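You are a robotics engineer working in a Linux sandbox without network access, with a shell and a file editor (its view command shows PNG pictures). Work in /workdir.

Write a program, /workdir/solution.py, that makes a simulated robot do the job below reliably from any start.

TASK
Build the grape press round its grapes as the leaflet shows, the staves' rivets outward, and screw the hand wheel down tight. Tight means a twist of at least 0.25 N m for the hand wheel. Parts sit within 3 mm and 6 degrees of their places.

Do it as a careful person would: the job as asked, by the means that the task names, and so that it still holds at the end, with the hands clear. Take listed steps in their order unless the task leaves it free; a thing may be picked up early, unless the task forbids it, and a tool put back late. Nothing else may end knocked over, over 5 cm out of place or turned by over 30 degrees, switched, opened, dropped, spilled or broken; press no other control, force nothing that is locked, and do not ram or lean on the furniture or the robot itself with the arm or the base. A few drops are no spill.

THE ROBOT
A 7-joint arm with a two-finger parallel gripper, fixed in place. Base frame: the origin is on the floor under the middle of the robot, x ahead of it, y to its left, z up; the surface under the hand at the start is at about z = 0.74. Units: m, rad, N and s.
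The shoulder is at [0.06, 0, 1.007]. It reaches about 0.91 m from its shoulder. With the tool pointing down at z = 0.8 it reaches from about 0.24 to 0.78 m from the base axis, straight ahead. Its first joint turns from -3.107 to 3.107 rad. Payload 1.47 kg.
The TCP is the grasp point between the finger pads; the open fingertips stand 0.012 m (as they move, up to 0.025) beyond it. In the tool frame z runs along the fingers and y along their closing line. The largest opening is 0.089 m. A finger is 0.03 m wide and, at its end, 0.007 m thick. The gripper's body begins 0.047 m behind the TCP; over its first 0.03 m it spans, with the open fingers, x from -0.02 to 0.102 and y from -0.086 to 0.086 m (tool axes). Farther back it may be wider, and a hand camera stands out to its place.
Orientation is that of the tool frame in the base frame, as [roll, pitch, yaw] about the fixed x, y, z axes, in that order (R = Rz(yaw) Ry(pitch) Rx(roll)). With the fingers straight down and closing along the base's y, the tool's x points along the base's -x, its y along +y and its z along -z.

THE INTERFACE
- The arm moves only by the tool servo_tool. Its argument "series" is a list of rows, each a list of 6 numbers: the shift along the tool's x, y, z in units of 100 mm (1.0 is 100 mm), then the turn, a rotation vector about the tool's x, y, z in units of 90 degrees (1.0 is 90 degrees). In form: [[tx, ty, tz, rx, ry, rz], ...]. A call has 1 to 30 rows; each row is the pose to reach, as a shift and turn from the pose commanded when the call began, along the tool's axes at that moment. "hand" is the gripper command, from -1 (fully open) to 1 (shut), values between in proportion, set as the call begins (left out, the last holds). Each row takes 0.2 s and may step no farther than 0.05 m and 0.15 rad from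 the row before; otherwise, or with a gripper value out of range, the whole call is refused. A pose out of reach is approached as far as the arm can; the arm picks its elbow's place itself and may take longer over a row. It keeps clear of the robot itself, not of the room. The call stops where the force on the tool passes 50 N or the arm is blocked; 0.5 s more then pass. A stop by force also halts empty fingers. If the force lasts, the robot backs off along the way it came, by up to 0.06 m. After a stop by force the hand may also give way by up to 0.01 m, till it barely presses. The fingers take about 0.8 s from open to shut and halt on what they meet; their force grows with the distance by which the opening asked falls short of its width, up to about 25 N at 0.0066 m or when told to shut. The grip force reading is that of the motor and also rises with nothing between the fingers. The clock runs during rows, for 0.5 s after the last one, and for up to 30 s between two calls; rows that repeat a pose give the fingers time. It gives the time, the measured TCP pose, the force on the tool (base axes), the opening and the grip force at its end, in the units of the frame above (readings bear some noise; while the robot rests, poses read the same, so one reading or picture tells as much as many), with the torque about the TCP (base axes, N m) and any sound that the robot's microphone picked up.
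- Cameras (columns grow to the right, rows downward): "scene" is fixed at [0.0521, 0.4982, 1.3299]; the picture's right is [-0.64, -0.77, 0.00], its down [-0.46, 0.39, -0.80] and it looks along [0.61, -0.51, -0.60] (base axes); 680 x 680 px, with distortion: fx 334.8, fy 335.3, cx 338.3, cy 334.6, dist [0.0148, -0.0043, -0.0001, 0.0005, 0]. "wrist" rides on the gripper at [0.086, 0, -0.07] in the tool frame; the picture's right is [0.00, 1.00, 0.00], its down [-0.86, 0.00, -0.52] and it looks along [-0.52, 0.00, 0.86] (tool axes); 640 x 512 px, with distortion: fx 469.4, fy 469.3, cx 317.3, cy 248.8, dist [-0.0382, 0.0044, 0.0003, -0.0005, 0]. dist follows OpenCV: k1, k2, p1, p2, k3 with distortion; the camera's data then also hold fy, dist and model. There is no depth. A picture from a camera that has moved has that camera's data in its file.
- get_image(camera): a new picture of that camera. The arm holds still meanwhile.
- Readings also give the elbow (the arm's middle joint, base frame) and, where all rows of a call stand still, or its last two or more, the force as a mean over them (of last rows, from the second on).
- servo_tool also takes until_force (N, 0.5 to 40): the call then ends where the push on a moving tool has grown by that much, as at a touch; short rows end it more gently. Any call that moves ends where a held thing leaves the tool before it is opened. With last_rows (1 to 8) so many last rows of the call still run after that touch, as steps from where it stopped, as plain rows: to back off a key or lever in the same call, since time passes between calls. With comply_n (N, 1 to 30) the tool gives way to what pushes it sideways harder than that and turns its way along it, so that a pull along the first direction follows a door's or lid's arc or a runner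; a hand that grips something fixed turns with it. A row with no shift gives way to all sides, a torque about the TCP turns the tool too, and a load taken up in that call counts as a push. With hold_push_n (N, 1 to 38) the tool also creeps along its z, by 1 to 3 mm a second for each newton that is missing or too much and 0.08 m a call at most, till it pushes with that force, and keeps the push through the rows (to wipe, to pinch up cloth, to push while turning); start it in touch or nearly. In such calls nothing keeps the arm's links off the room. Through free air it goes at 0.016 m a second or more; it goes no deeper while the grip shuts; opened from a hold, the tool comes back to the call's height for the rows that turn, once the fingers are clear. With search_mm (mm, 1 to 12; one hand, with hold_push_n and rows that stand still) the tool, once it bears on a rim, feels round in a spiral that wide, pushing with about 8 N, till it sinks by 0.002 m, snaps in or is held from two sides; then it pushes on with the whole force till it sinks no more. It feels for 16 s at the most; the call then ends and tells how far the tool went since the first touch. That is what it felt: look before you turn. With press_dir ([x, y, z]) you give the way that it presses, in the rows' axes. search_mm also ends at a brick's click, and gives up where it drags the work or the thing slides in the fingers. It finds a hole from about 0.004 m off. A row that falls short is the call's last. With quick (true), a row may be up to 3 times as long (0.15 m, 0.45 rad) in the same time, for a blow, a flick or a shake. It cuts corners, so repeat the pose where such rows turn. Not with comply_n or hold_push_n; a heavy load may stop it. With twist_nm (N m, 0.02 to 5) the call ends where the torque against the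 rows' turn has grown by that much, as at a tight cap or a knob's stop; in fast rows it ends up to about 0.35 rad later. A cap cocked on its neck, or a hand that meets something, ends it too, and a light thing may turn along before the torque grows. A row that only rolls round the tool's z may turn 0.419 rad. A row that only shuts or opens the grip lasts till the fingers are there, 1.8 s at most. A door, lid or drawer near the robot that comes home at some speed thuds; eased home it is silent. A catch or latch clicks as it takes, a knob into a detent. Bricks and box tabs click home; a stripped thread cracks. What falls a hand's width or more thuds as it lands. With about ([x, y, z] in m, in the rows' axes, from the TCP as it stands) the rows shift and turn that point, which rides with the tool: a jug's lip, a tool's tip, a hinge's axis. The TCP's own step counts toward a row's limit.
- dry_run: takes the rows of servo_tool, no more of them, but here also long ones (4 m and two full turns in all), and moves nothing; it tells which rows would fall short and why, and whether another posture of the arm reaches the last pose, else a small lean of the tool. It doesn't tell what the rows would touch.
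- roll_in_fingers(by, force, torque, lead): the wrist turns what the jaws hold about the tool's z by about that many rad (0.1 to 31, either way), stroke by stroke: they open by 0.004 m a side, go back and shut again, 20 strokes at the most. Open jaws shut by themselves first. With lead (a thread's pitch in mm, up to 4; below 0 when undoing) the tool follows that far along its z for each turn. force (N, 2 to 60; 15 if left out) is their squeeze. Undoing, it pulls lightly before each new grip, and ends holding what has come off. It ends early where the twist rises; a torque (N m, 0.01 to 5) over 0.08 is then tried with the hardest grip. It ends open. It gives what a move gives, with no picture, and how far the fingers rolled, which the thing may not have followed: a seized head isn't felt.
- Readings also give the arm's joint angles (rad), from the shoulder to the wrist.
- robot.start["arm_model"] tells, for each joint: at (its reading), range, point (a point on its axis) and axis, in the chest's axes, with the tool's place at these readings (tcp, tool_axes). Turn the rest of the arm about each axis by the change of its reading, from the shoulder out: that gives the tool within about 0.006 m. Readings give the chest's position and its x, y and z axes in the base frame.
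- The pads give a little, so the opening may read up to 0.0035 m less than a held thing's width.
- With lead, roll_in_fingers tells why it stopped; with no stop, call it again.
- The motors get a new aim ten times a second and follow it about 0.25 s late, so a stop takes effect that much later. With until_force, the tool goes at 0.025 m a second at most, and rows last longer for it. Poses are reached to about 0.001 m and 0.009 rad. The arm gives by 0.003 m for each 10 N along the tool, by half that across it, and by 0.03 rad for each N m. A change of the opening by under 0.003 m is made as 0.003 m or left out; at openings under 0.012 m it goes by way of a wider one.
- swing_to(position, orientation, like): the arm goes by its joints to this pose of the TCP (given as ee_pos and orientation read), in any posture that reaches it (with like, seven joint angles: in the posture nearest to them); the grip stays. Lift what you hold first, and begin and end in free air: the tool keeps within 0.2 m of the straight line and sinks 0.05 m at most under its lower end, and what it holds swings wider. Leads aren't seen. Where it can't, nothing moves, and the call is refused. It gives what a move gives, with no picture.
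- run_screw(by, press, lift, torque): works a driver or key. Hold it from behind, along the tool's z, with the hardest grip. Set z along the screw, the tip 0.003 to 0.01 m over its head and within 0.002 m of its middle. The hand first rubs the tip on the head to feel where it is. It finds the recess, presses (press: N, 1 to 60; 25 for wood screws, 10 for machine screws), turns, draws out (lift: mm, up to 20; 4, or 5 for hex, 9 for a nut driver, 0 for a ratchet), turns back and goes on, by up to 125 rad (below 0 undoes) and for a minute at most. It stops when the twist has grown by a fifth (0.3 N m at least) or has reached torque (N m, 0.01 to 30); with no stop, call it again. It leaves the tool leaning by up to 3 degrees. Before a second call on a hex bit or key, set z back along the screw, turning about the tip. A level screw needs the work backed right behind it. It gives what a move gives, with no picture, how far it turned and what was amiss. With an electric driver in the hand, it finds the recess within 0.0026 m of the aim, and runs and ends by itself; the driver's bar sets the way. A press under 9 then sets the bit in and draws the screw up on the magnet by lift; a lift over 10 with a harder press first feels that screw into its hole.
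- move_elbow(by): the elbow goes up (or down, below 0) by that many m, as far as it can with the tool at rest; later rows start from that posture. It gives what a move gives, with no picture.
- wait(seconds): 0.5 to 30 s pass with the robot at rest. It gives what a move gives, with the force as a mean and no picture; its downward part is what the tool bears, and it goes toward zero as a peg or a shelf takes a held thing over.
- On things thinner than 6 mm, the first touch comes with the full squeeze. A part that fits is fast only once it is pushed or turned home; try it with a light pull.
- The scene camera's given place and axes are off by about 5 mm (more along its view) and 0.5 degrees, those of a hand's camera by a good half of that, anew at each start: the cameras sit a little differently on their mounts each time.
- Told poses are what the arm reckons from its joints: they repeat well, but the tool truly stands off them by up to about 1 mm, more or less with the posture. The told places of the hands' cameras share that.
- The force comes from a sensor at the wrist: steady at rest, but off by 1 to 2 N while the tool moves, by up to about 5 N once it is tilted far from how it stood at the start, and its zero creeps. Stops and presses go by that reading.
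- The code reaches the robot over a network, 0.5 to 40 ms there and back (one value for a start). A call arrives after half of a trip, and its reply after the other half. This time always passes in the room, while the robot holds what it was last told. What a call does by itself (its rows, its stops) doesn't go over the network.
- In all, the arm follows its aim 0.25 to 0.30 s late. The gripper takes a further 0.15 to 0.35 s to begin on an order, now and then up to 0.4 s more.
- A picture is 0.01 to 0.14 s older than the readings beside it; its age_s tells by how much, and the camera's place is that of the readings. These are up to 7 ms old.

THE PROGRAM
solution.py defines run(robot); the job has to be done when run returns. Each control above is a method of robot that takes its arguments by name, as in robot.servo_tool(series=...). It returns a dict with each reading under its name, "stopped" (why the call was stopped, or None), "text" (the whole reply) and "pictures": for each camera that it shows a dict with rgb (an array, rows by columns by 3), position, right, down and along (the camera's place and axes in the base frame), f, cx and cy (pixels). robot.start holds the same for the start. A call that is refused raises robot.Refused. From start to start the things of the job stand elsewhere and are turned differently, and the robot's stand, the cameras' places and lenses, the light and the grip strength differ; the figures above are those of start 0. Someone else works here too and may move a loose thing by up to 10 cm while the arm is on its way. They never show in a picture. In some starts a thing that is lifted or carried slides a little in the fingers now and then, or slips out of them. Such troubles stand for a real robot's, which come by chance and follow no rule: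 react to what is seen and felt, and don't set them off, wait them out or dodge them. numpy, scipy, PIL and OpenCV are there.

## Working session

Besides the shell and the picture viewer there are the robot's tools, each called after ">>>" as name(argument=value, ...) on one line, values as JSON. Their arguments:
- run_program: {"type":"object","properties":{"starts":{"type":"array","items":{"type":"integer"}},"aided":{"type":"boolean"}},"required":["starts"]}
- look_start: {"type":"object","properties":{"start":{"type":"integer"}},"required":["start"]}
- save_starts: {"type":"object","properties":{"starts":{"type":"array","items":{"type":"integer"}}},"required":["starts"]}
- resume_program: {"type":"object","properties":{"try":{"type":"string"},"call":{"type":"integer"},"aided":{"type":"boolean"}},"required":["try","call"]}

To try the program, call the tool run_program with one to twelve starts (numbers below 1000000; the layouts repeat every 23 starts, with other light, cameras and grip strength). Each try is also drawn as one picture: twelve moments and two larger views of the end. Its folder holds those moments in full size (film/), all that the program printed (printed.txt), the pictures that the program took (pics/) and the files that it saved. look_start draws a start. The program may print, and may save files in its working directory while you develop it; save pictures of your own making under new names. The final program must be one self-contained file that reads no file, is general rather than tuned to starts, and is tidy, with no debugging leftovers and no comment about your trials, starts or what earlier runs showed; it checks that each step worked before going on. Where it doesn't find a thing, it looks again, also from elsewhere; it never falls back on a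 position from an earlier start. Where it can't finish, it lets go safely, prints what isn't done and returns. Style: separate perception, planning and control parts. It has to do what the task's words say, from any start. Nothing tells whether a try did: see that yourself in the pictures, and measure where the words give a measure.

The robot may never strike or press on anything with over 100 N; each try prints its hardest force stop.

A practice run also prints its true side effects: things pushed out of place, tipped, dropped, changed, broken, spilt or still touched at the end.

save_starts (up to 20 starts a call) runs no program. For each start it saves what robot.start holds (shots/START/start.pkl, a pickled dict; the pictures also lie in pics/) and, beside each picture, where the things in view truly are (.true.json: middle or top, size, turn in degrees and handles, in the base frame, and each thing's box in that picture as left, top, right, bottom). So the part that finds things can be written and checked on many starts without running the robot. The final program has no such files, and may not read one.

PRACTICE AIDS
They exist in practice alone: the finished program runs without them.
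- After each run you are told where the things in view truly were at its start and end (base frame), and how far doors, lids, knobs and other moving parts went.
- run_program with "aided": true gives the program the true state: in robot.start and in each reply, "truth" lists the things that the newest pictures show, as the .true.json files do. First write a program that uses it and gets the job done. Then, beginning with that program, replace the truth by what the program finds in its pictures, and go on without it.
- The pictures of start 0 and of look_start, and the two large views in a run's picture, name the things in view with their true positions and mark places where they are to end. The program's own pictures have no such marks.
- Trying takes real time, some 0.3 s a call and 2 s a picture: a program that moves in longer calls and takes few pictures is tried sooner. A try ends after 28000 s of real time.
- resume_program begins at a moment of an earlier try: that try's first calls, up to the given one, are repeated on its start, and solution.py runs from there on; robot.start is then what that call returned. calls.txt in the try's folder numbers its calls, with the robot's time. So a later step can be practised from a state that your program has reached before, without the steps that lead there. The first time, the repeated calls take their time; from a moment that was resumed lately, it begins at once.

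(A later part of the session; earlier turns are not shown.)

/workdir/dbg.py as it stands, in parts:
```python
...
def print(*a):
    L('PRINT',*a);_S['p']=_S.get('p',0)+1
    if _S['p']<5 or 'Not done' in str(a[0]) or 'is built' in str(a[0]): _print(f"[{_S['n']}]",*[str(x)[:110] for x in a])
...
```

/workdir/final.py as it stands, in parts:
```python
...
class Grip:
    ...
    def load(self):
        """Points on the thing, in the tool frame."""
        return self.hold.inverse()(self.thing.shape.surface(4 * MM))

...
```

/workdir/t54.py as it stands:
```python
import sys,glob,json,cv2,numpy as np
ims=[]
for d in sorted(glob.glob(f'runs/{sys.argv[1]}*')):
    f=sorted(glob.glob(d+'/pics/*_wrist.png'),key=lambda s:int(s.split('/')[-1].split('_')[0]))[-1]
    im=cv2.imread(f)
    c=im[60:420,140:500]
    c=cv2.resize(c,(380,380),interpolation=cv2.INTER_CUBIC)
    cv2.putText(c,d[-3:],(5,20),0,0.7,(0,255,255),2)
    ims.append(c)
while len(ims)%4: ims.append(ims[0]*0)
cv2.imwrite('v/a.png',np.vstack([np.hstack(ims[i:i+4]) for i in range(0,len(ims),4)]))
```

>>> run_program(starts=[10427,88213,140559,233871,310906,402118,519377,604942,715263,826480,903715,987654], aided=false)

```text
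start 10427: the program ran to its end; ended at 1062 s after 473 calls; force stops 0; side effects: none; picture: runs/044_start10427/film.png
truly, at the start (base frame, m): oak stave middle [0.629, 0.368, 0.807], turned 82.0 degrees; oak stave middle [0.621, 0.318, 0.807], turned 82.0 degrees; oak stave middle [0.614, 0.269, 0.807], turned 82.0 degrees; oak stave middle [0.686, 0.359, 0.807], turned 82.0 degrees; oak stave middle [0.679, 0.31, 0.807], turned 82.0 degrees; oak stave middle [0.671, 0.26, 0.807], turned 82.0 degrees; oak stave middle [0.63, -0.002, 0.807], turned -103.0 degrees; oak stave middle [0.619, -0.051, 0.807], turned -103.0 degrees; oak stave middle [0.608, -0.099, 0.807], turned -103.0 degrees; oak stave middle [0.687, -0.015, 0.807], turned -103.0 degrees; oak stave middle [0.676, -0.064, 0.807], turned -103.0 degrees; oak stave middle [0.665, -0.112, 0.807], turned -103.0 degrees; press hoop middle [0.408, 0.261, 0.748], turned 127.0 degrees; half plate middle [0.497, -0.088, 0.758], turned 76.0 degrees; dark block middle [0.395, -0.087, 0.752], turned -96.0 degrees; half plate middle [0.476, -0.216, 0.758], turned -22.0 degrees
truly, at the end (base frame, m): oak stave middle [0.585, 0.16, 0.831], turned 59.0 degrees; oak stave middle [0.55, 0.169, 0.831], turned 90.0 degrees; oak stave middle [0.515, 0.16, 0.831], turned 120.0 degrees; oak stave middle [0.48, 0.1, 0.831], turned -180.0 degrees; oak stave middle [0.61, 0.135, 0.831], turned 29.0 degrees; oak stave middle [0.49, 0.135, 0.831], turned 150.0 degrees; oak stave middle [0.515, 0.039, 0.831], turned -120.0 degrees; oak stave middle [0.585, 0.04, 0.831], turned -60.0 degrees; oak stave middle [0.55, 0.03, 0.831], turned -90.0 degrees; oak stave middle [0.619, 0.1, 0.831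], turned 0.0 degrees; oak stave middle [0.49, 0.065, 0.831], turned -150.0 degrees; oak stave middle [0.61, 0.065, 0.831], turned -30.0 degrees; press hoop middle [0.551, 0.1, 0.864], turned 90.0 degrees; half plate middle [0.55, 0.07, 0.864], turned -90.0 degrees; dark block middle [0.525, 0.101, 0.874], turned 90.0 degrees; half plate middle [0.55, 0.131, 0.864], turned 88.0 degrees
dark block: the part left the fingers
cross block: the part left the fingers
The press is built and tight.

start 88213: the program ran to its end; ended at 930 s after 401 calls; force stops 0; side effects: none; picture: runs/044_start88213/film.png
truly, at the start (base frame, m): oak stave middle [0.629, 0.368, 0.807], turned 82.0 degrees; oak stave middle [0.621, 0.318, 0.807], turned 82.0 degrees; oak stave middle [0.614, 0.269, 0.807], turned 82.0 degrees; oak stave middle [0.686, 0.359, 0.807], turned 82.0 degrees; oak stave middle [0.679, 0.31, 0.807], turned 82.0 degrees; oak stave middle [0.671, 0.26, 0.807], turned 82.0 degrees; oak stave middle [0.63, -0.002, 0.807], turned -103.0 degrees; oak stave middle [0.619, -0.05, 0.807], turned -103.0 degrees; oak stave middle [0.608, -0.099, 0.807], turned -103.0 degrees; oak stave middle [0.687, -0.015, 0.807], turned -103.0 degrees; oak stave middle [0.676, -0.063, 0.807], turned -103.0 degrees; oak stave middle [0.665, -0.112, 0.807], turned -103.0 degrees; press hoop middle [0.408, 0.261, 0.748], turned 127.0 degrees; half plate middle [0.497, -0.088, 0.758], turned 76.0 degrees; dark block middle [0.395, -0.087, 0.752], turned -96.0 degrees; half plate middle [0.476, -0.216, 0.758], turned -22.0 degrees
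truly, at the end (base frame, m): oak stave middle [0.584, 0.16, 0.831], turned 60.0 degrees; oak stave middle [0.55, 0.17, 0.831], turned 90.0 degrees; oak stave middle [0.515, 0.161, 0.831], turned 120.0 degrees; oak stave middle [0.48, 0.1, 0.831], turned -180.0 degrees; oak stave middle [0.61, 0.135, 0.831], turned 30.0 degrees; oak stave middle [0.49, 0.135, 0.831], turned 150.0 degrees; oak stave middle [0.516, 0.04, 0.831], turned -120.0 degrees; oak stave middle [0.585, 0.04, 0.831], turned -61.0 degrees; oak stave middle [0.55, 0.031, 0.831], turned -91.0 degrees; oak stave middle [0.619, 0.1, 0.831], turned 1.0 degrees; oak stave middle [0.49, 0.065, 0.831], turned -150.0 degrees; oak stave middle [0.61, 0.066, 0.831], turned -30.0 degrees; press hoop middle [0.55, 0.102, 0.864], turned 87.0 degrees; half plate middle [0.55, 0.07, 0.864], turned -89.0 degrees; dark block middle [0.525, 0.101, 0.874], turned 90.0 degrees; half plate middle [0.551, 0.131, 0.864], turned 90.0 degrees
The press is built and tight.

start 140559: the program ran to its end; ended at 1070 s after 478 calls; force stops 0; side effects: none; picture: runs/044_start140559/film.png
truly, at the start (base frame, m): oak stave middle [0.517, 0.454, 0.807], turned 94.0 degrees; oak stave middle [0.521, 0.405, 0.807], turned 94.0 degrees; oak stave middle [0.524, 0.355, 0.807], turned 94.0 degrees; oak stave middle [0.575, 0.459, 0.807], turned 94.0 degrees; oak stave middle [0.578, 0.409, 0.807], turned 94.0 degrees; oak stave middle [0.582, 0.359, 0.807], turned 94.0 degrees; oak stave middle [0.462, 0.003, 0.807], turned -102.0 degrees; oak stave middle [0.452, -0.046, 0.807], turned -102.0 degrees; oak stave middle [0.441, -0.095, 0.807], turned -102.0 degrees; oak stave middle [0.519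, -0.01, 0.807], turned -102.0 degrees; oak stave middle [0.508, -0.058, 0.807], turned -102.0 degrees; oak stave middle [0.497, -0.107, 0.807], turned -102.0 degrees; press hoop middle [0.354, 0.383, 0.748], turned 16.0 degrees; half plate middle [0.316, -0.018, 0.758], turned -115.0 degrees; dark block middle [0.582, -0.022, 0.752], turned 84.0 degrees; half plate middle [0.392, -0.374, 0.758], turned 119.0 degrees
truly, at the end (base frame, m): oak stave middle [0.485, 0.21, 0.831], turned 60.0 degrees; oak stave middle [0.45, 0.22, 0.831], turned 90.0 degrees; oak stave middle [0.415, 0.211, 0.831], turned 120.0 degrees; oak stave middle [0.51, 0.185, 0.831], turned 30.0 degrees; oak stave middle [0.381, 0.15, 0.831], turned 180.0 degrees; oak stave middle [0.39, 0.185, 0.831], turned 149.0 degrees; oak stave middle [0.415, 0.09, 0.831], turned -120.0 degrees; oak stave middle [0.485, 0.09, 0.831], turned -60.0 degrees; oak stave middle [0.45, 0.08, 0.831], turned -90.0 degrees; oak stave middle [0.39, 0.115, 0.831], turned -150.0 degrees; oak stave middle [0.519, 0.151, 0.831], turned 0.0 degrees; oak stave middle [0.51, 0.115, 0.831], turned -30.0 degrees; press hoop middle [0.449, 0.149, 0.864], turned -88.0 degrees; half plate middle [0.449, 0.181, 0.864], turned 91.0 degrees; dark block middle [0.424, 0.152, 0.874], turned 89.0 degrees; half plate middle [0.45, 0.12, 0.864], turned -90.0 degrees
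stave: the part left the fingers
dark block: the part left the fingers
The press is built and tight.

start 233871: the program ran to its end; ended at 888 s after 382 calls; force stops 0; side effects: none; picture: runs/044_start233871/film.png
truly, at the start (base frame, m): oak stave middle [0.602, 0.229, 0.807], turned 90.0 degrees; oak stave middle [0.602, 0.179, 0.807], turned 90.0 degrees; oak stave middle [0.602, 0.129, 0.807], turned 90.0 degrees; oak stave middle [0.66, 0.229, 0.807], turned 90.0 degrees; oak stave middle [0.66, 0.179, 0.807], turned 90.0 degrees; oak stave middle [0.66, 0.129, 0.807], turned 90.0 degrees; oak stave middle [0.634, -0.207, 0.807], turned -103.0 degrees; oak stave middle [0.622, -0.256, 0.807], turned -103.0 degrees; oak stave middle [0.611, -0.304, 0.807], turned -103.0 degrees; oak stave middle [0.69, -0.22, 0.807], turned -103.0 degrees; oak stave middle [0.679, -0.269, 0.807], turned -103.0 degrees; oak stave middle [0.668, -0.318, 0.807], turned -103.0 degrees; press hoop middle [0.439, 0.24, 0.748], turned -163.0 degrees; half plate middle [0.44, -0.148, 0.758], turned -93.0 degrees; dark block middle [0.526, -0.295, 0.752], turned 65.0 degrees; half plate middle [0.398, -0.269, 0.758], turned 112.0 degrees
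truly, at the end (base frame, m): oak stave middle [0.585, 0.06, 0.831], turned 60.0 degrees; oak stave middle [0.515, 0.061, 0.831], turned 120.0 degrees; oak stave middle [0.55, 0.07, 0.831], turned 90.0 degrees; oak stave middle [0.619, 0.0, 0.831], turned 0.0 degrees; oak stave middle [0.61, 0.034, 0.831], turned 30.0 degrees; oak stave middle [0.49, 0.035, 0.831], turned 150.0 degrees; oak stave middle [0.55, -0.069, 0.831], turned -90.0 degrees; oak stave middle [0.516, -0.059, 0.831], turned -120.0 degrees; oak stave middle [0.585, -0.06, 0.831], turned -60.0 degrees; oak stave middle [0.49, -0.034, 0.831], turned -150.0 degrees; oak stave middle [0.61, -0.034, 0.831], turned -29.0 degrees; oak stave middle [0.481, 0.0, 0.831], turned -180.0 degrees; press hoop middle [0.551, 0.002, 0.864], turned 90.0 degrees; half plate middle [0.549, -0.031, 0.864], turned -90.0 degrees; dark block middle [0.575, 0.0, 0.874], turned 90.0 degrees; half plate middle [0.55, 0.031, 0.864], turned 90.0 degrees
The press is built and tight.

start 310906: the program ran to its end; ended at 1005 s after 448 calls; force stops 0; side effects: none; picture: runs/044_start310906/film.png
truly, at the start (base frame, m): oak stave middle [0.543, 0.244, 0.807], turned 112.0 degrees; oak stave middle [0.561, 0.198, 0.807], turned 112.0 degrees; oak stave middle [0.58, 0.151, 0.807], turned 112.0 degrees; oak stave middle [0.597, 0.266, 0.807], turned 112.0 degrees; oak stave middle [0.615, 0.219, 0.807], turned 112.0 degrees; oak stave middle [0.634, 0.173, 0.807], turned 112.0 degrees; oak stave middle [0.444, -0.189, 0.807], turned -90.0 degrees; oak stave middle [0.444, -0.239, 0.807], turned -90.0 degrees; oak stave middle [0.444, -0.289, 0.807], turned -90.0 degrees; oak stave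 middle [0.502, -0.189, 0.807], turned -90.0 degrees; oak stave middle [0.502, -0.239, 0.807], turned -90.0 degrees; oak stave middle [0.502, -0.289, 0.807], turned -90.0 degrees; press hoop middle [0.345, 0.288, 0.748], turned 144.0 degrees; half plate middle [0.318, -0.041, 0.758], turned -27.0 degrees; dark block middle [0.485, -0.346, 0.752], turned 0.0 degrees; half plate middle [0.321, -0.228, 0.758], turned -87.0 degrees
truly, at the end (base frame, m): oak stave middle [0.465, 0.061, 0.831], turned 120.0 degrees; oak stave middle [0.5, 0.07, 0.831], turned 90.0 degrees; oak stave middle [0.535, 0.06, 0.831], turned 60.0 degrees; oak stave middle [0.56, 0.035, 0.831], turned 30.0 degrees; oak stave middle [0.44, 0.035, 0.831], turned 150.0 degrees; oak stave middle [0.431, 0.001, 0.831], turned 180.0 degrees; oak stave middle [0.5, -0.069, 0.831], turned -90.0 degrees; oak stave middle [0.466, -0.06, 0.831], turned -120.0 degrees; oak stave middle [0.535, -0.06, 0.831], turned -60.0 degrees; oak stave middle [0.44, -0.035, 0.831], turned -150.0 degrees; oak stave middle [0.56, -0.034, 0.831], turned -30.0 degrees; oak stave middle [0.569, 0.001, 0.831], turned 0.0 degrees; press hoop middle [0.501, 0.0, 0.864], turned 90.0 degrees; half plate middle [0.499, -0.03, 0.864], turned -91.0 degrees; dark block middle [0.524, 0.002, 0.874], turned 90.0 degrees; half plate middle [0.499, 0.031, 0.864], turned 89.0 degrees
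half plate: it sits askew in the fingers
dark block: the part left the fingers
The press is built and tight.

start 402118: the program ran to its end; ended at 1059 s after 454 calls; force stops 0; side effects: none; picture: runs/044_start402118/film.png
truly, at the start (base frame, m): oak stave middle [0.613, 0.218, 0.807], turned 102.0 degrees; oak stave middle [0.623, 0.169, 0.807], turned 102.0 degrees; oak stave middle [0.634, 0.121, 0.807], turned 102.0 degrees; oak stave middle [0.67, 0.23, 0.807], turned 102.0 degrees; oak stave middle [0.68, 0.181, 0.807], turned 102.0 degrees; oak stave middle [0.69, 0.133, 0.807], turned 102.0 degrees; oak stave middle [0.669, -0.111, 0.807], turned -96.0 degrees; oak stave middle [0.664, -0.161, 0.807], turned -96.0 degrees; oak stave middle [0.659, -0.211, 0.807], turned -96.0 degrees; oak stave middle [0.726, -0.117, 0.807], turned -96.0 degrees; oak stave middle [0.721, -0.167, 0.807], turned -96.0 degrees; oak stave middle [0.716, -0.217, 0.807], turned -96.0 degrees; press hoop middle [0.486, 0.262, 0.748], turned 92.0 degrees; half plate middle [0.403, -0.188, 0.758], turned 170.0 degrees; dark block middle [0.503, -0.256, 0.752], turned -62.0 degrees; half plate middle [0.498, -0.381, 0.758], turned -110.0 degrees
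truly, at the end (base frame, m): oak stave middle [0.635, 0.06, 0.831], turned 60.0 degrees; oak stave middle [0.566, 0.06, 0.831], turned 120.0 degrees; oak stave middle [0.6, 0.07, 0.831], turned 90.0 degrees; oak stave middle [0.531, 0.001, 0.831], turned 180.0 degrees; oak stave middle [0.66, 0.035, 0.831], turned 30.0 degrees; oak stave middle [0.541, 0.034, 0.831], turned 150.0 degrees; oak stave middle [0.6, -0.069, 0.831], turned -91.0 degrees; oak stave middle [0.565, -0.06, 0.831], turned -120.0 degrees; oak stave middle [0.635, -0.06, 0.831], turned -60.0 degrees; oak stave middle [0.54, -0.035, 0.831], turned -150.0 degrees; oak stave middle [0.66, -0.034, 0.831], turned -30.0 degrees; oak stave middle [0.669, 0.001, 0.831], turned -1.0 degrees; press hoop middle [0.599, 0.001, 0.864], turned 89.0 degrees; half plate middle [0.6, -0.029, 0.864], turned -91.0 degrees; dark block middle [0.625, 0.001, 0.874], turned 90.0 degrees; half plate middle [0.6, 0.031, 0.864], turned 90.0 degrees
hoop: the part left the fingers
The press is built and tight.

start 519377: the program ran to its end; ended at 922 s after 410 calls; force stops 0; side effects: none; picture: runs/044_start519377/film.png
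truly, at the start (base frame, m): oak stave middle [0.543, 0.348, 0.807], turned 106.0 degrees; oak stave middle [0.556, 0.299, 0.807], turned 106.0 degrees; oak stave middle [0.57, 0.251, 0.807], turned 106.0 degrees; oak stave middle [0.599, 0.363, 0.807], turned 106.0 degrees; oak stave middle [0.612, 0.315, 0.807], turned 106.0 degrees; oak stave middle [0.626, 0.267, 0.807], turned 106.0 degrees; oak stave middle [0.559, -0.142, 0.807], turned -56.0 degrees; oak stave middle [0.587, -0.184, 0.807], turned -56.0 degrees; oak stave middle [0.615, -0.226, 0.807], turned -56.0 degrees; oak stave middle [0.607, -0.11, 0.807], turned -56.0 degrees; oak stave middle [0.635, -0.152, 0.807], turned -56.0 degrees; oak stave middle [0.663, -0.193, 0.807], turned -56.0 degrees; press hoop middle [0.371, 0.288, 0.748], turned 58.0 degrees; half plate middle [0.396, 0.005, 0.758], turned 119.0 degrees; dark block middle [0.462, -0.386, 0.752], turned -5.0 degrees; half plate middle [0.384, -0.167, 0.758], turned 80.0 degrees
truly, at the end (base frame, m): oak stave middle [0.584, 0.11, 0.831], turned 60.0 degrees; oak stave middle [0.515, 0.11, 0.831], turned 119.0 degrees; oak stave middle [0.55, 0.12, 0.831], turned 89.0 degrees; oak stave middle [0.481, 0.05, 0.831], turned -180.0 degrees; oak stave middle [0.61, 0.084, 0.831], turned 30.0 degrees; oak stave middle [0.49, 0.085, 0.831], turned 150.0 degrees; oak stave middle [0.55, -0.019, 0.831], turned -90.0 degrees; oak stave middle [0.515, -0.01, 0.831], turned -120.0 degrees; oak stave middle [0.49, 0.015, 0.831], turned -150.0 degrees; oak stave middle [0.585, -0.01, 0.831], turned -60.0 degrees; oak stave middle [0.61, 0.016, 0.831], turned -30.0 degrees; oak stave middle [0.619, 0.051, 0.831], turned 0.0 degrees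; press hoop middle [0.55, 0.049, 0.864], turned 88.0 degrees; half plate middle [0.551, 0.081, 0.864], turned 89.0 degrees; dark block middle [0.575, 0.05, 0.874], turned 90.0 degrees; half plate middle [0.55, 0.021, 0.864], turned -90.0 degrees
The press is built and tight.

start 604942: the program ran to its end; ended at 1030 s after 464 calls; force stops 0; side effects: none; picture: runs/044_start604942/film.png
truly, at the start (base frame, m): oak stave middle [0.632, 0.226, 0.807], turned 76.0 degrees; oak stave middle [0.62, 0.178, 0.807], turned 76.0 degrees; oak stave middle [0.608, 0.13, 0.807], turned 76.0 degrees; oak stave middle [0.688, 0.212, 0.807], turned 76.0 degrees; oak stave middle [0.676, 0.164, 0.807], turned 76.0 degrees; oak stave middle [0.664, 0.115, 0.807], turned 76.0 degrees; oak stave middle [0.612, -0.134, 0.807], turned -105.0 degrees; oak stave middle [0.6, -0.183, 0.807], turned -105.0 degrees; oak stave middle [0.587, -0.231, 0.807], turned -105.0 degrees; oak stave middle [0.668, -0.149, 0.807], turned -105.0 degrees; oak stave middle [0.656, -0.197, 0.807], turned -105.0 degrees; oak stave middle [0.643, -0.246, 0.807], turned -105.0 degrees; press hoop middle [0.426, 0.254, 0.748], turned -82.0 degrees; half plate middle [0.382, -0.139, 0.758], turned 92.0 degrees; dark block middle [0.391, -0.416, 0.752], turned -131.0 degrees; half plate middle [0.465, -0.3, 0.758], turned 110.0 degrees
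truly, at the end (base frame, m): oak stave middle [0.49, 0.035, 0.831], turned 150.0 degrees; oak stave middle [0.515, 0.06, 0.831], turned 120.0 degrees; oak stave middle [0.55, 0.07, 0.831], turned 90.0 degrees; oak stave middle [0.62, 0.0, 0.831], turned 0.0 degrees; oak stave middle [0.61, 0.035, 0.831], turned 30.0 degrees; oak stave middle [0.585, 0.061, 0.831], turned 60.0 degrees; oak stave middle [0.55, -0.069, 0.831], turned -90.0 degrees; oak stave middle [0.516, -0.06, 0.831], turned -120.0 degrees; oak stave middle [0.585, -0.06, 0.831], turned -59.0 degrees; oak stave middle [0.49, -0.034, 0.831], turned -150.0 degrees; oak stave middle [0.61, -0.034, 0.831], turned -29.0 degrees; oak stave middle [0.481, 0.0, 0.831], turned -180.0 degrees; press hoop middle [0.551, 0.001, 0.864], turned -91.0 degrees; half plate middle [0.55, 0.031, 0.864], turned 90.0 degrees; dark block middle [0.575, -0.001, 0.874], turned -90.0 degrees; half plate middle [0.551, -0.03, 0.864], turned -90.0 degrees
dark block: the part left the fingers
dark block: the part left the fingers
The press is built and tight.

start 715263: the program ran to its end; ended at 1022 s after 452 calls; force stops 0; side effects: none; picture: runs/044_start715263/film.png
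truly, at the start (base frame, m): oak stave middle [0.613, 0.218, 0.807], turned 102.0 degrees; oak stave middle [0.623, 0.169, 0.807], turned 102.0 degrees; oak stave middle [0.634, 0.12, 0.807], turned 102.0 degrees; oak stave middle [0.67, 0.23, 0.807], turned 102.0 degrees; oak stave middle [0.68, 0.181, 0.807], turned 102.0 degrees; oak stave middle [0.69, 0.132, 0.807], turned 102.0 degrees; oak stave middle [0.669, -0.112, 0.807], turned -96.0 degrees; oak stave middle [0.664, -0.161, 0.807], turned -96.0 degrees; oak stave middle [0.658, -0.211, 0.807], turned -96.0 degrees; oak stave middle [0.726, -0.118, 0.807], turned -96.0 degrees; oak stave middle [0.721, -0.167, 0.807], turned -96.0 degrees; oak stave middle [0.716, -0.217, 0.807], turned -96.0 degrees; press hoop middle [0.486, 0.262, 0.748], turned 92.0 degrees; half plate middle [0.403, -0.188, 0.758], turned 170.0 degrees; dark block middle [0.503, -0.256, 0.752], turned -62.0 degrees; half plate middle [0.498, -0.382, 0.758], turned -110.0 degrees
truly, at the end (base frame, m): oak stave middle [0.635, 0.06, 0.831], turned 60.0 degrees; oak stave middle [0.565, 0.06, 0.831], turned 120.0 degrees; oak stave middle [0.6, 0.069, 0.831], turned 90.0 degrees; oak stave middle [0.53, 0.0, 0.831], turned -180.0 degrees; oak stave middle [0.66, 0.034, 0.831], turned 31.0 degrees; oak stave middle [0.54, 0.035, 0.831], turned 150.0 degrees; oak stave middle [0.6, -0.07, 0.831], turned -90.0 degrees; oak stave middle [0.565, -0.06, 0.831], turned -120.0 degrees; oak stave middle [0.635, -0.06, 0.831], turned -60.0 degrees; oak stave middle [0.54, -0.035, 0.831], turned -150.0 degrees; oak stave middle [0.661, -0.035, 0.831], turned -30.0 degrees; oak stave middle [0.669, 0.0, 0.831], turned 0.0 degrees;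 press hoop middle [0.6, 0.0, 0.864], turned 90.0 degrees; half plate middle [0.6, -0.03, 0.864], turned -90.0 degrees; dark block middle [0.625, 0.001, 0.874], turned 90.0 degrees; half plate middle [0.6, 0.031, 0.864], turned 90.0 degrees
washer: the fingers closed to 0 mm
The press is built and tight.

start 826480: the program ran to its end; ended at 951 s after 413 calls; force stops 0; side effects: none; picture: runs/044_start826480/film.png
truly, at the start (base frame, m): oak stave middle [0.649, 0.321, 0.807], turned 100.0 degrees; oak stave middle [0.658, 0.272, 0.807], turned 100.0 degrees; oak stave middle [0.667, 0.222, 0.807], turned 100.0 degrees; oak stave middle [0.706, 0.331, 0.807], turned 100.0 degrees; oak stave middle [0.715, 0.282, 0.807], turned 100.0 degrees; oak stave middle [0.724, 0.233, 0.807], turned 100.0 degrees; oak stave middle [0.609, -0.136, 0.807], turned -90.0 degrees; oak stave middle [0.61, -0.186, 0.807], turned -90.0 degrees; oak stave middle [0.61, -0.236, 0.807], turned -90.0 degrees; oak stave middle [0.667, -0.136, 0.807], turned -90.0 degrees; oak stave middle [0.668, -0.186, 0.807], turned -90.0 degrees; oak stave middle [0.668, -0.236, 0.807], turned -90.0 degrees; press hoop middle [0.49, 0.274, 0.748], turned 71.0 degrees; half plate middle [0.455, -0.127, 0.758], turned 154.0 degrees; dark block middle [0.783, -0.307, 0.752], turned 89.0 degrees; half plate middle [0.428, -0.27, 0.758], turned 102.0 degrees
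truly, at the end (base frame, m): oak stave middle [0.635, 0.06, 0.831], turned 60.0 degrees; oak stave middle [0.566, 0.06, 0.831], turned 120.0 degrees; oak stave middle [0.6, 0.069, 0.831], turned 90.0 degrees; oak stave middle [0.53, 0.001, 0.831], turned -180.0 degrees; oak stave middle [0.66, 0.035, 0.831], turned 30.0 degrees; oak stave middle [0.54, 0.035, 0.831], turned 150.0 degrees; oak stave middle [0.6, -0.069, 0.831], turned -90.0 degrees; oak stave middle [0.565, -0.06, 0.831], turned -120.0 degrees; oak stave middle [0.635, -0.059, 0.831], turned -60.0 degrees; oak stave middle [0.54, -0.035, 0.831], turned -150.0 degrees; oak stave middle [0.66, -0.034, 0.831], turned -30.0 degrees; oak stave middle [0.669, 0.001, 0.831], turned 0.0 degrees; press hoop middle [0.6, 0.0, 0.864], turned 89.0 degrees; half plate middle [0.601, 0.031, 0.864], turned 90.0 degrees; dark block middle [0.574, 0.002, 0.874], turned -90.0 degrees; half plate middle [0.599, -0.03, 0.864], turned -90.0 degrees
The press is built and tight.

start 903715: the program ran to its end; ended at 951 s after 418 calls; force stops 0; side effects: none; picture: runs/044_start903715/film.png
truly, at the start (base frame, m): oak stave middle [0.583, 0.24, 0.807], turned 100.0 degrees; oak stave middle [0.591, 0.19, 0.807], turned 100.0 degrees; oak stave middle [0.599, 0.141, 0.807], turned 100.0 degrees; oak stave middle [0.64, 0.249, 0.807], turned 100.0 degrees; oak stave middle [0.648, 0.2, 0.807], turned 100.0 degrees; oak stave middle [0.656, 0.151, 0.807], turned 100.0 degrees; oak stave middle [0.572, -0.145, 0.807], turned -82.0 degrees; oak stave middle [0.579, -0.194, 0.807], turned -82.0 degrees; oak stave middle [0.586, -0.244, 0.807], turned -82.0 degrees; oak stave middle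 [0.63, -0.137, 0.807], turned -82.0 degrees; oak stave middle [0.637, -0.187, 0.807], turned -82.0 degrees; oak stave middle [0.643, -0.236, 0.807], turned -82.0 degrees; press hoop middle [0.416, 0.251, 0.748], turned -171.0 degrees; half plate middle [0.363, -0.109, 0.758], turned 11.0 degrees; dark block middle [0.569, -0.49, 0.752], turned -39.0 degrees; half plate middle [0.508, -0.322, 0.758], turned -83.0 degrees
truly, at the end (base frame, m): oak stave middle [0.585, 0.06, 0.831], turned 60.0 degrees; oak stave middle [0.516, 0.06, 0.831], turned 119.0 degrees; oak stave middle [0.55, 0.069, 0.831], turned 90.0 degrees; oak stave middle [0.481, 0.0, 0.831], turned -180.0 degrees; oak stave middle [0.609, 0.035, 0.831], turned 30.0 degrees; oak stave middle [0.49, 0.035, 0.831], turned 150.0 degrees; oak stave middle [0.55, -0.069, 0.831], turned -91.0 degrees; oak stave middle [0.515, -0.06, 0.831], turned -120.0 degrees; oak stave middle [0.585, -0.059, 0.831], turned -60.0 degrees; oak stave middle [0.49, -0.035, 0.831], turned -150.0 degrees; oak stave middle [0.611, -0.034, 0.831], turned -30.0 degrees; oak stave middle [0.619, 0.001, 0.831], turned 0.0 degrees; press hoop middle [0.55, -0.001, 0.864], turned 91.0 degrees; half plate middle [0.549, 0.031, 0.864], turned 90.0 degrees; dark block middle [0.525, 0.001, 0.874], turned 90.0 degrees; half plate middle [0.55, -0.031, 0.864], turned -90.0 degrees
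hoop: the fingers met something on their way down
The press is built and tight.

start 987654: the program ran to its end; ended at 957 s after 421 calls; force stops 0; side effects: none; picture: runs/044_start987654/film.png
truly, at the start (base frame, m): oak stave middle [0.621, 0.321, 0.807], turned 100.0 degrees; oak stave middle [0.629, 0.271, 0.807], turned 100.0 degrees; oak stave middle [0.638, 0.222, 0.807], turned 100.0 degrees; oak stave middle [0.678, 0.331, 0.807], turned 100.0 degrees; oak stave middle [0.687, 0.281, 0.807], turned 100.0 degrees; oak stave middle [0.695, 0.232, 0.807], turned 100.0 degrees; oak stave middle [0.637, -0.115, 0.807], turned -57.0 degrees; oak stave middle [0.665, -0.157, 0.807], turned -57.0 degrees; oak stave middle [0.692, -0.199, 0.807], turned -57.0 degrees; oak stave middle [0.686, -0.083, 0.807], turned -57.0 degrees; oak stave middle [0.713, -0.125, 0.807], turned -57.0 degrees; oak stave middle [0.741, -0.167, 0.807], turned -57.0 degrees; press hoop middle [0.493, 0.33, 0.748], turned 93.0 degrees; half plate middle [0.443, -0.082, 0.758], turned 7.0 degrees; dark block middle [0.619, -0.37, 0.752], turned 128.0 degrees; half plate middle [0.806, -0.336, 0.758], turned -124.0 degrees
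truly, at the end (base frame, m): oak stave middle [0.54, 0.135, 0.831], turned 150.0 degrees; oak stave middle [0.6, 0.169, 0.831], turned 90.0 degrees; oak stave middle [0.566, 0.16, 0.831], turned 120.0 degrees; oak stave middle [0.531, 0.1, 0.831], turned -180.0 degrees; oak stave middle [0.66, 0.134, 0.831], turned 30.0 degrees; oak stave middle [0.635, 0.16, 0.831], turned 60.0 degrees; oak stave middle [0.6, 0.031, 0.831], turned -90.0 degrees; oak stave middle [0.635, 0.04, 0.831], turned -60.0 degrees; oak stave middle [0.661, 0.065, 0.831], turned -30.0 degrees; oak stave middle [0.566, 0.04, 0.831], turned -120.0 degrees; oak stave middle [0.54, 0.065, 0.831], turned -150.0 degrees; oak stave middle [0.669, 0.1, 0.831], turned 0.0 degrees; press hoop middle [0.601, 0.1, 0.864], turned 90.0 degrees; half plate middle [0.6, 0.13, 0.864], turned 90.0 degrees; dark block middle [0.625, 0.099, 0.874], turned -90.0 degrees; half plate middle [0.6, 0.07, 0.864], turned -90.0 degrees
The press is built and tight.
```

```bash
cd /workdir; python3 t54.py 044; cp v/a.png v/b.png; python3 - <<'EOF'
import glob,cv2,numpy as np
ims=[]
for d in sorted(glob.glob('/workdir/runs/04[234]*')):
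    f=sorted(glob.glob(d+'/pics/*_wrist.png'),key=lambda s:int(s.split('/')[-1].split('_')[0]))[-2]
    c=cv2.resize(cv2.imread(f)[40:380,150:490],(170,170),interpolation=cv2.INTER_AREA)
    cv2.putText(c,d.split('start')[1],(3,14),0,0.45,(0,255,255),1)
    ims.append(c)
cv2.imwrite('/workdir/v/a.png',np.vstack([np.hstack(ims[i:i+9]) for i in range(0,36,9)]))
EOF
for d in runs/04[234]*; do cmp -s $d/solution.py solution.py || echo differs $d; done
cat runs/04[234]*/printed.txt | sed 's/^[a-z ]*: //' | sort | uniq -c; echo; grep -l "left the fingers" runs/04[234]*/printed.txt | wc -l; grep -h "left the fingers" runs/04[234]*/printed.txt | sort | uniq -c
```

```text
     36 The press is built and tight.
      1 it doesn't go in
      2 it sits askew in the fingers
      1 no grip was found
      8 the fingers closed to 0 mm
      1 the fingers met something on their way down
     20 the part left the fingers
      8 there is no clear path

15
      3 cross block: the part left the fingers
      7 dark block: the part left the fingers
      2 half plate: the part left the fingers
      2 hand wheel: the part left the fingers
      2 hoop: the part left the fingers
      1 stave: the part left the fingers
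      3 washer: the part left the fingers
```

View /workdir/v/b.png

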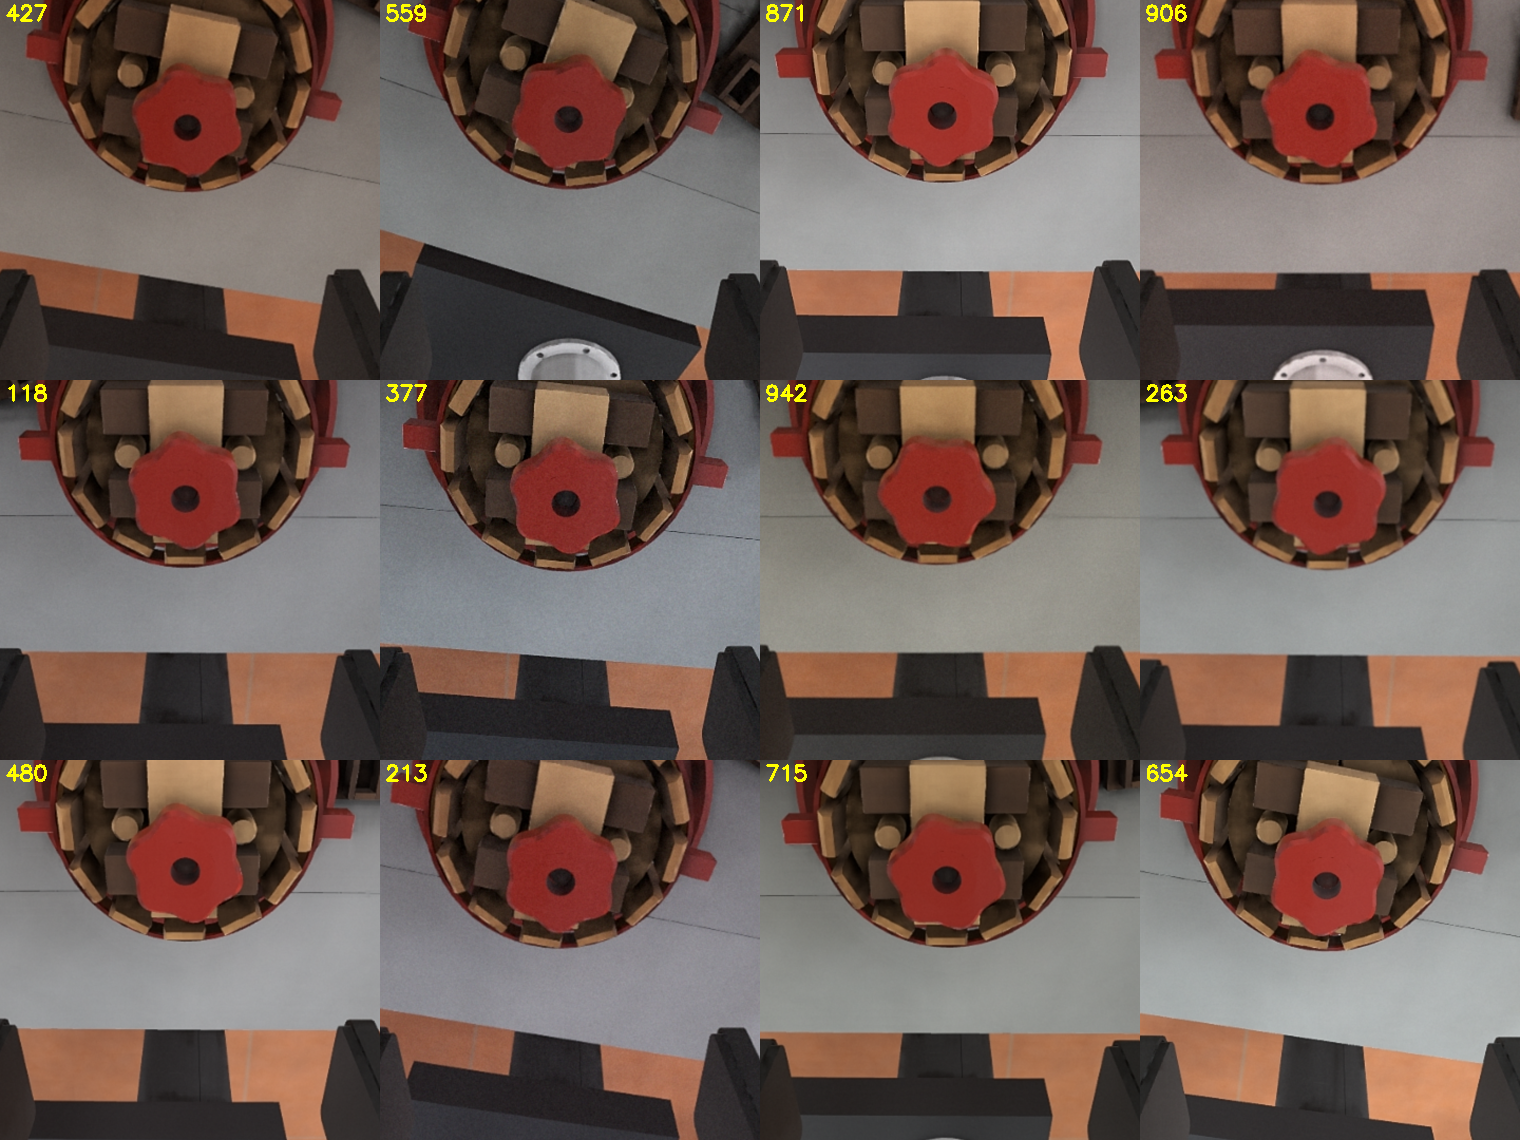

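View /workdir/v/a.png

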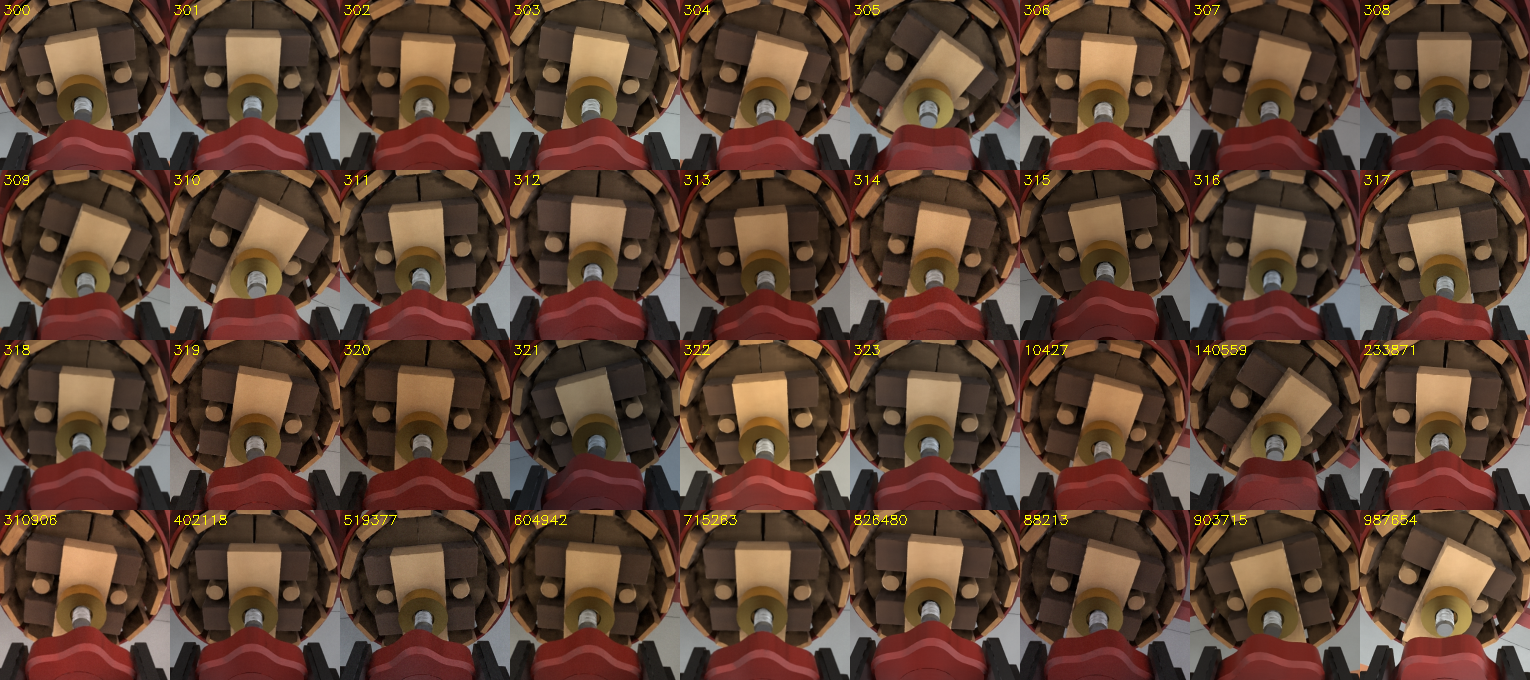

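```bash
cd /workdir && python3 - <<'EOF'
import glob,cv2,json,numpy as np
ims=[]
for d,c in (('044_start140559',(0.45,0.15)),('044_start826480',(0.6,0.0))):
    fs=sorted(glob.glob(f'/workdir/runs/{d}/pics/*_wrist.png'),key=lambda s:int(s.split('/')[-1].split('_')[0]))
    got=[]
    for f in fs:
        n=int(f.split('/')[-1].split('_')[0])
        j=json.load(open(f[:-3]+'json'));p=np.array(j['position']);a=np.array(j['along']);t=np.array([*c,0.84])-p
        if n>230 and np.linalg.norm(np.cross(t,a))<0.02 and 0.27<np.linalg.norm(t)<0.33: got.append((n,f))
    print(d,[n for n,_ in got])
    for n,f in got[:4]:
        im=cv2.resize(cv2.imread(f)[70:450,130:510],(390,390));cv2.putText(im,f'{d[9:]} {n}',(3,16),0,0.55,(0,255,255),2);ims.append(im)
while len(ims)%4: ims.append(ims[0]*0)
cv2.imwrite('/workdir/v/a.png',np.vstack([np.hstack(ims[i:i+4]) for i in range(0,len(ims),4)]))
EOF
cmp solution.py final.py && python3 -m py_compile solution.py && echo final-ok
```

```text
044_start140559 [317, 320, 323, 326, 329, 332, 354, 357]
044_start826480 [253, 256, 259, 262, 265, 268, 391]
final-ok
```

View /workdir/v/a.png

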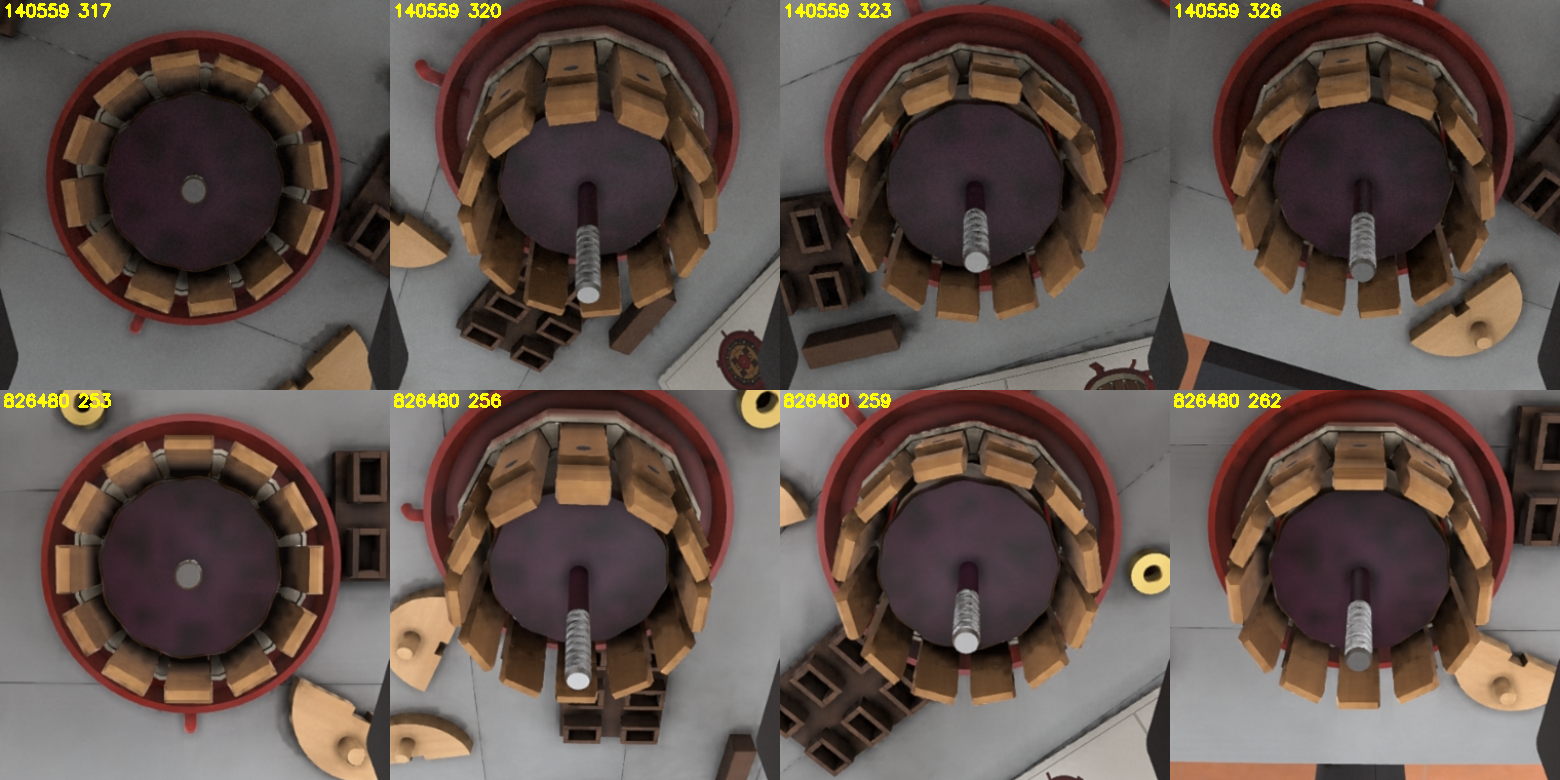

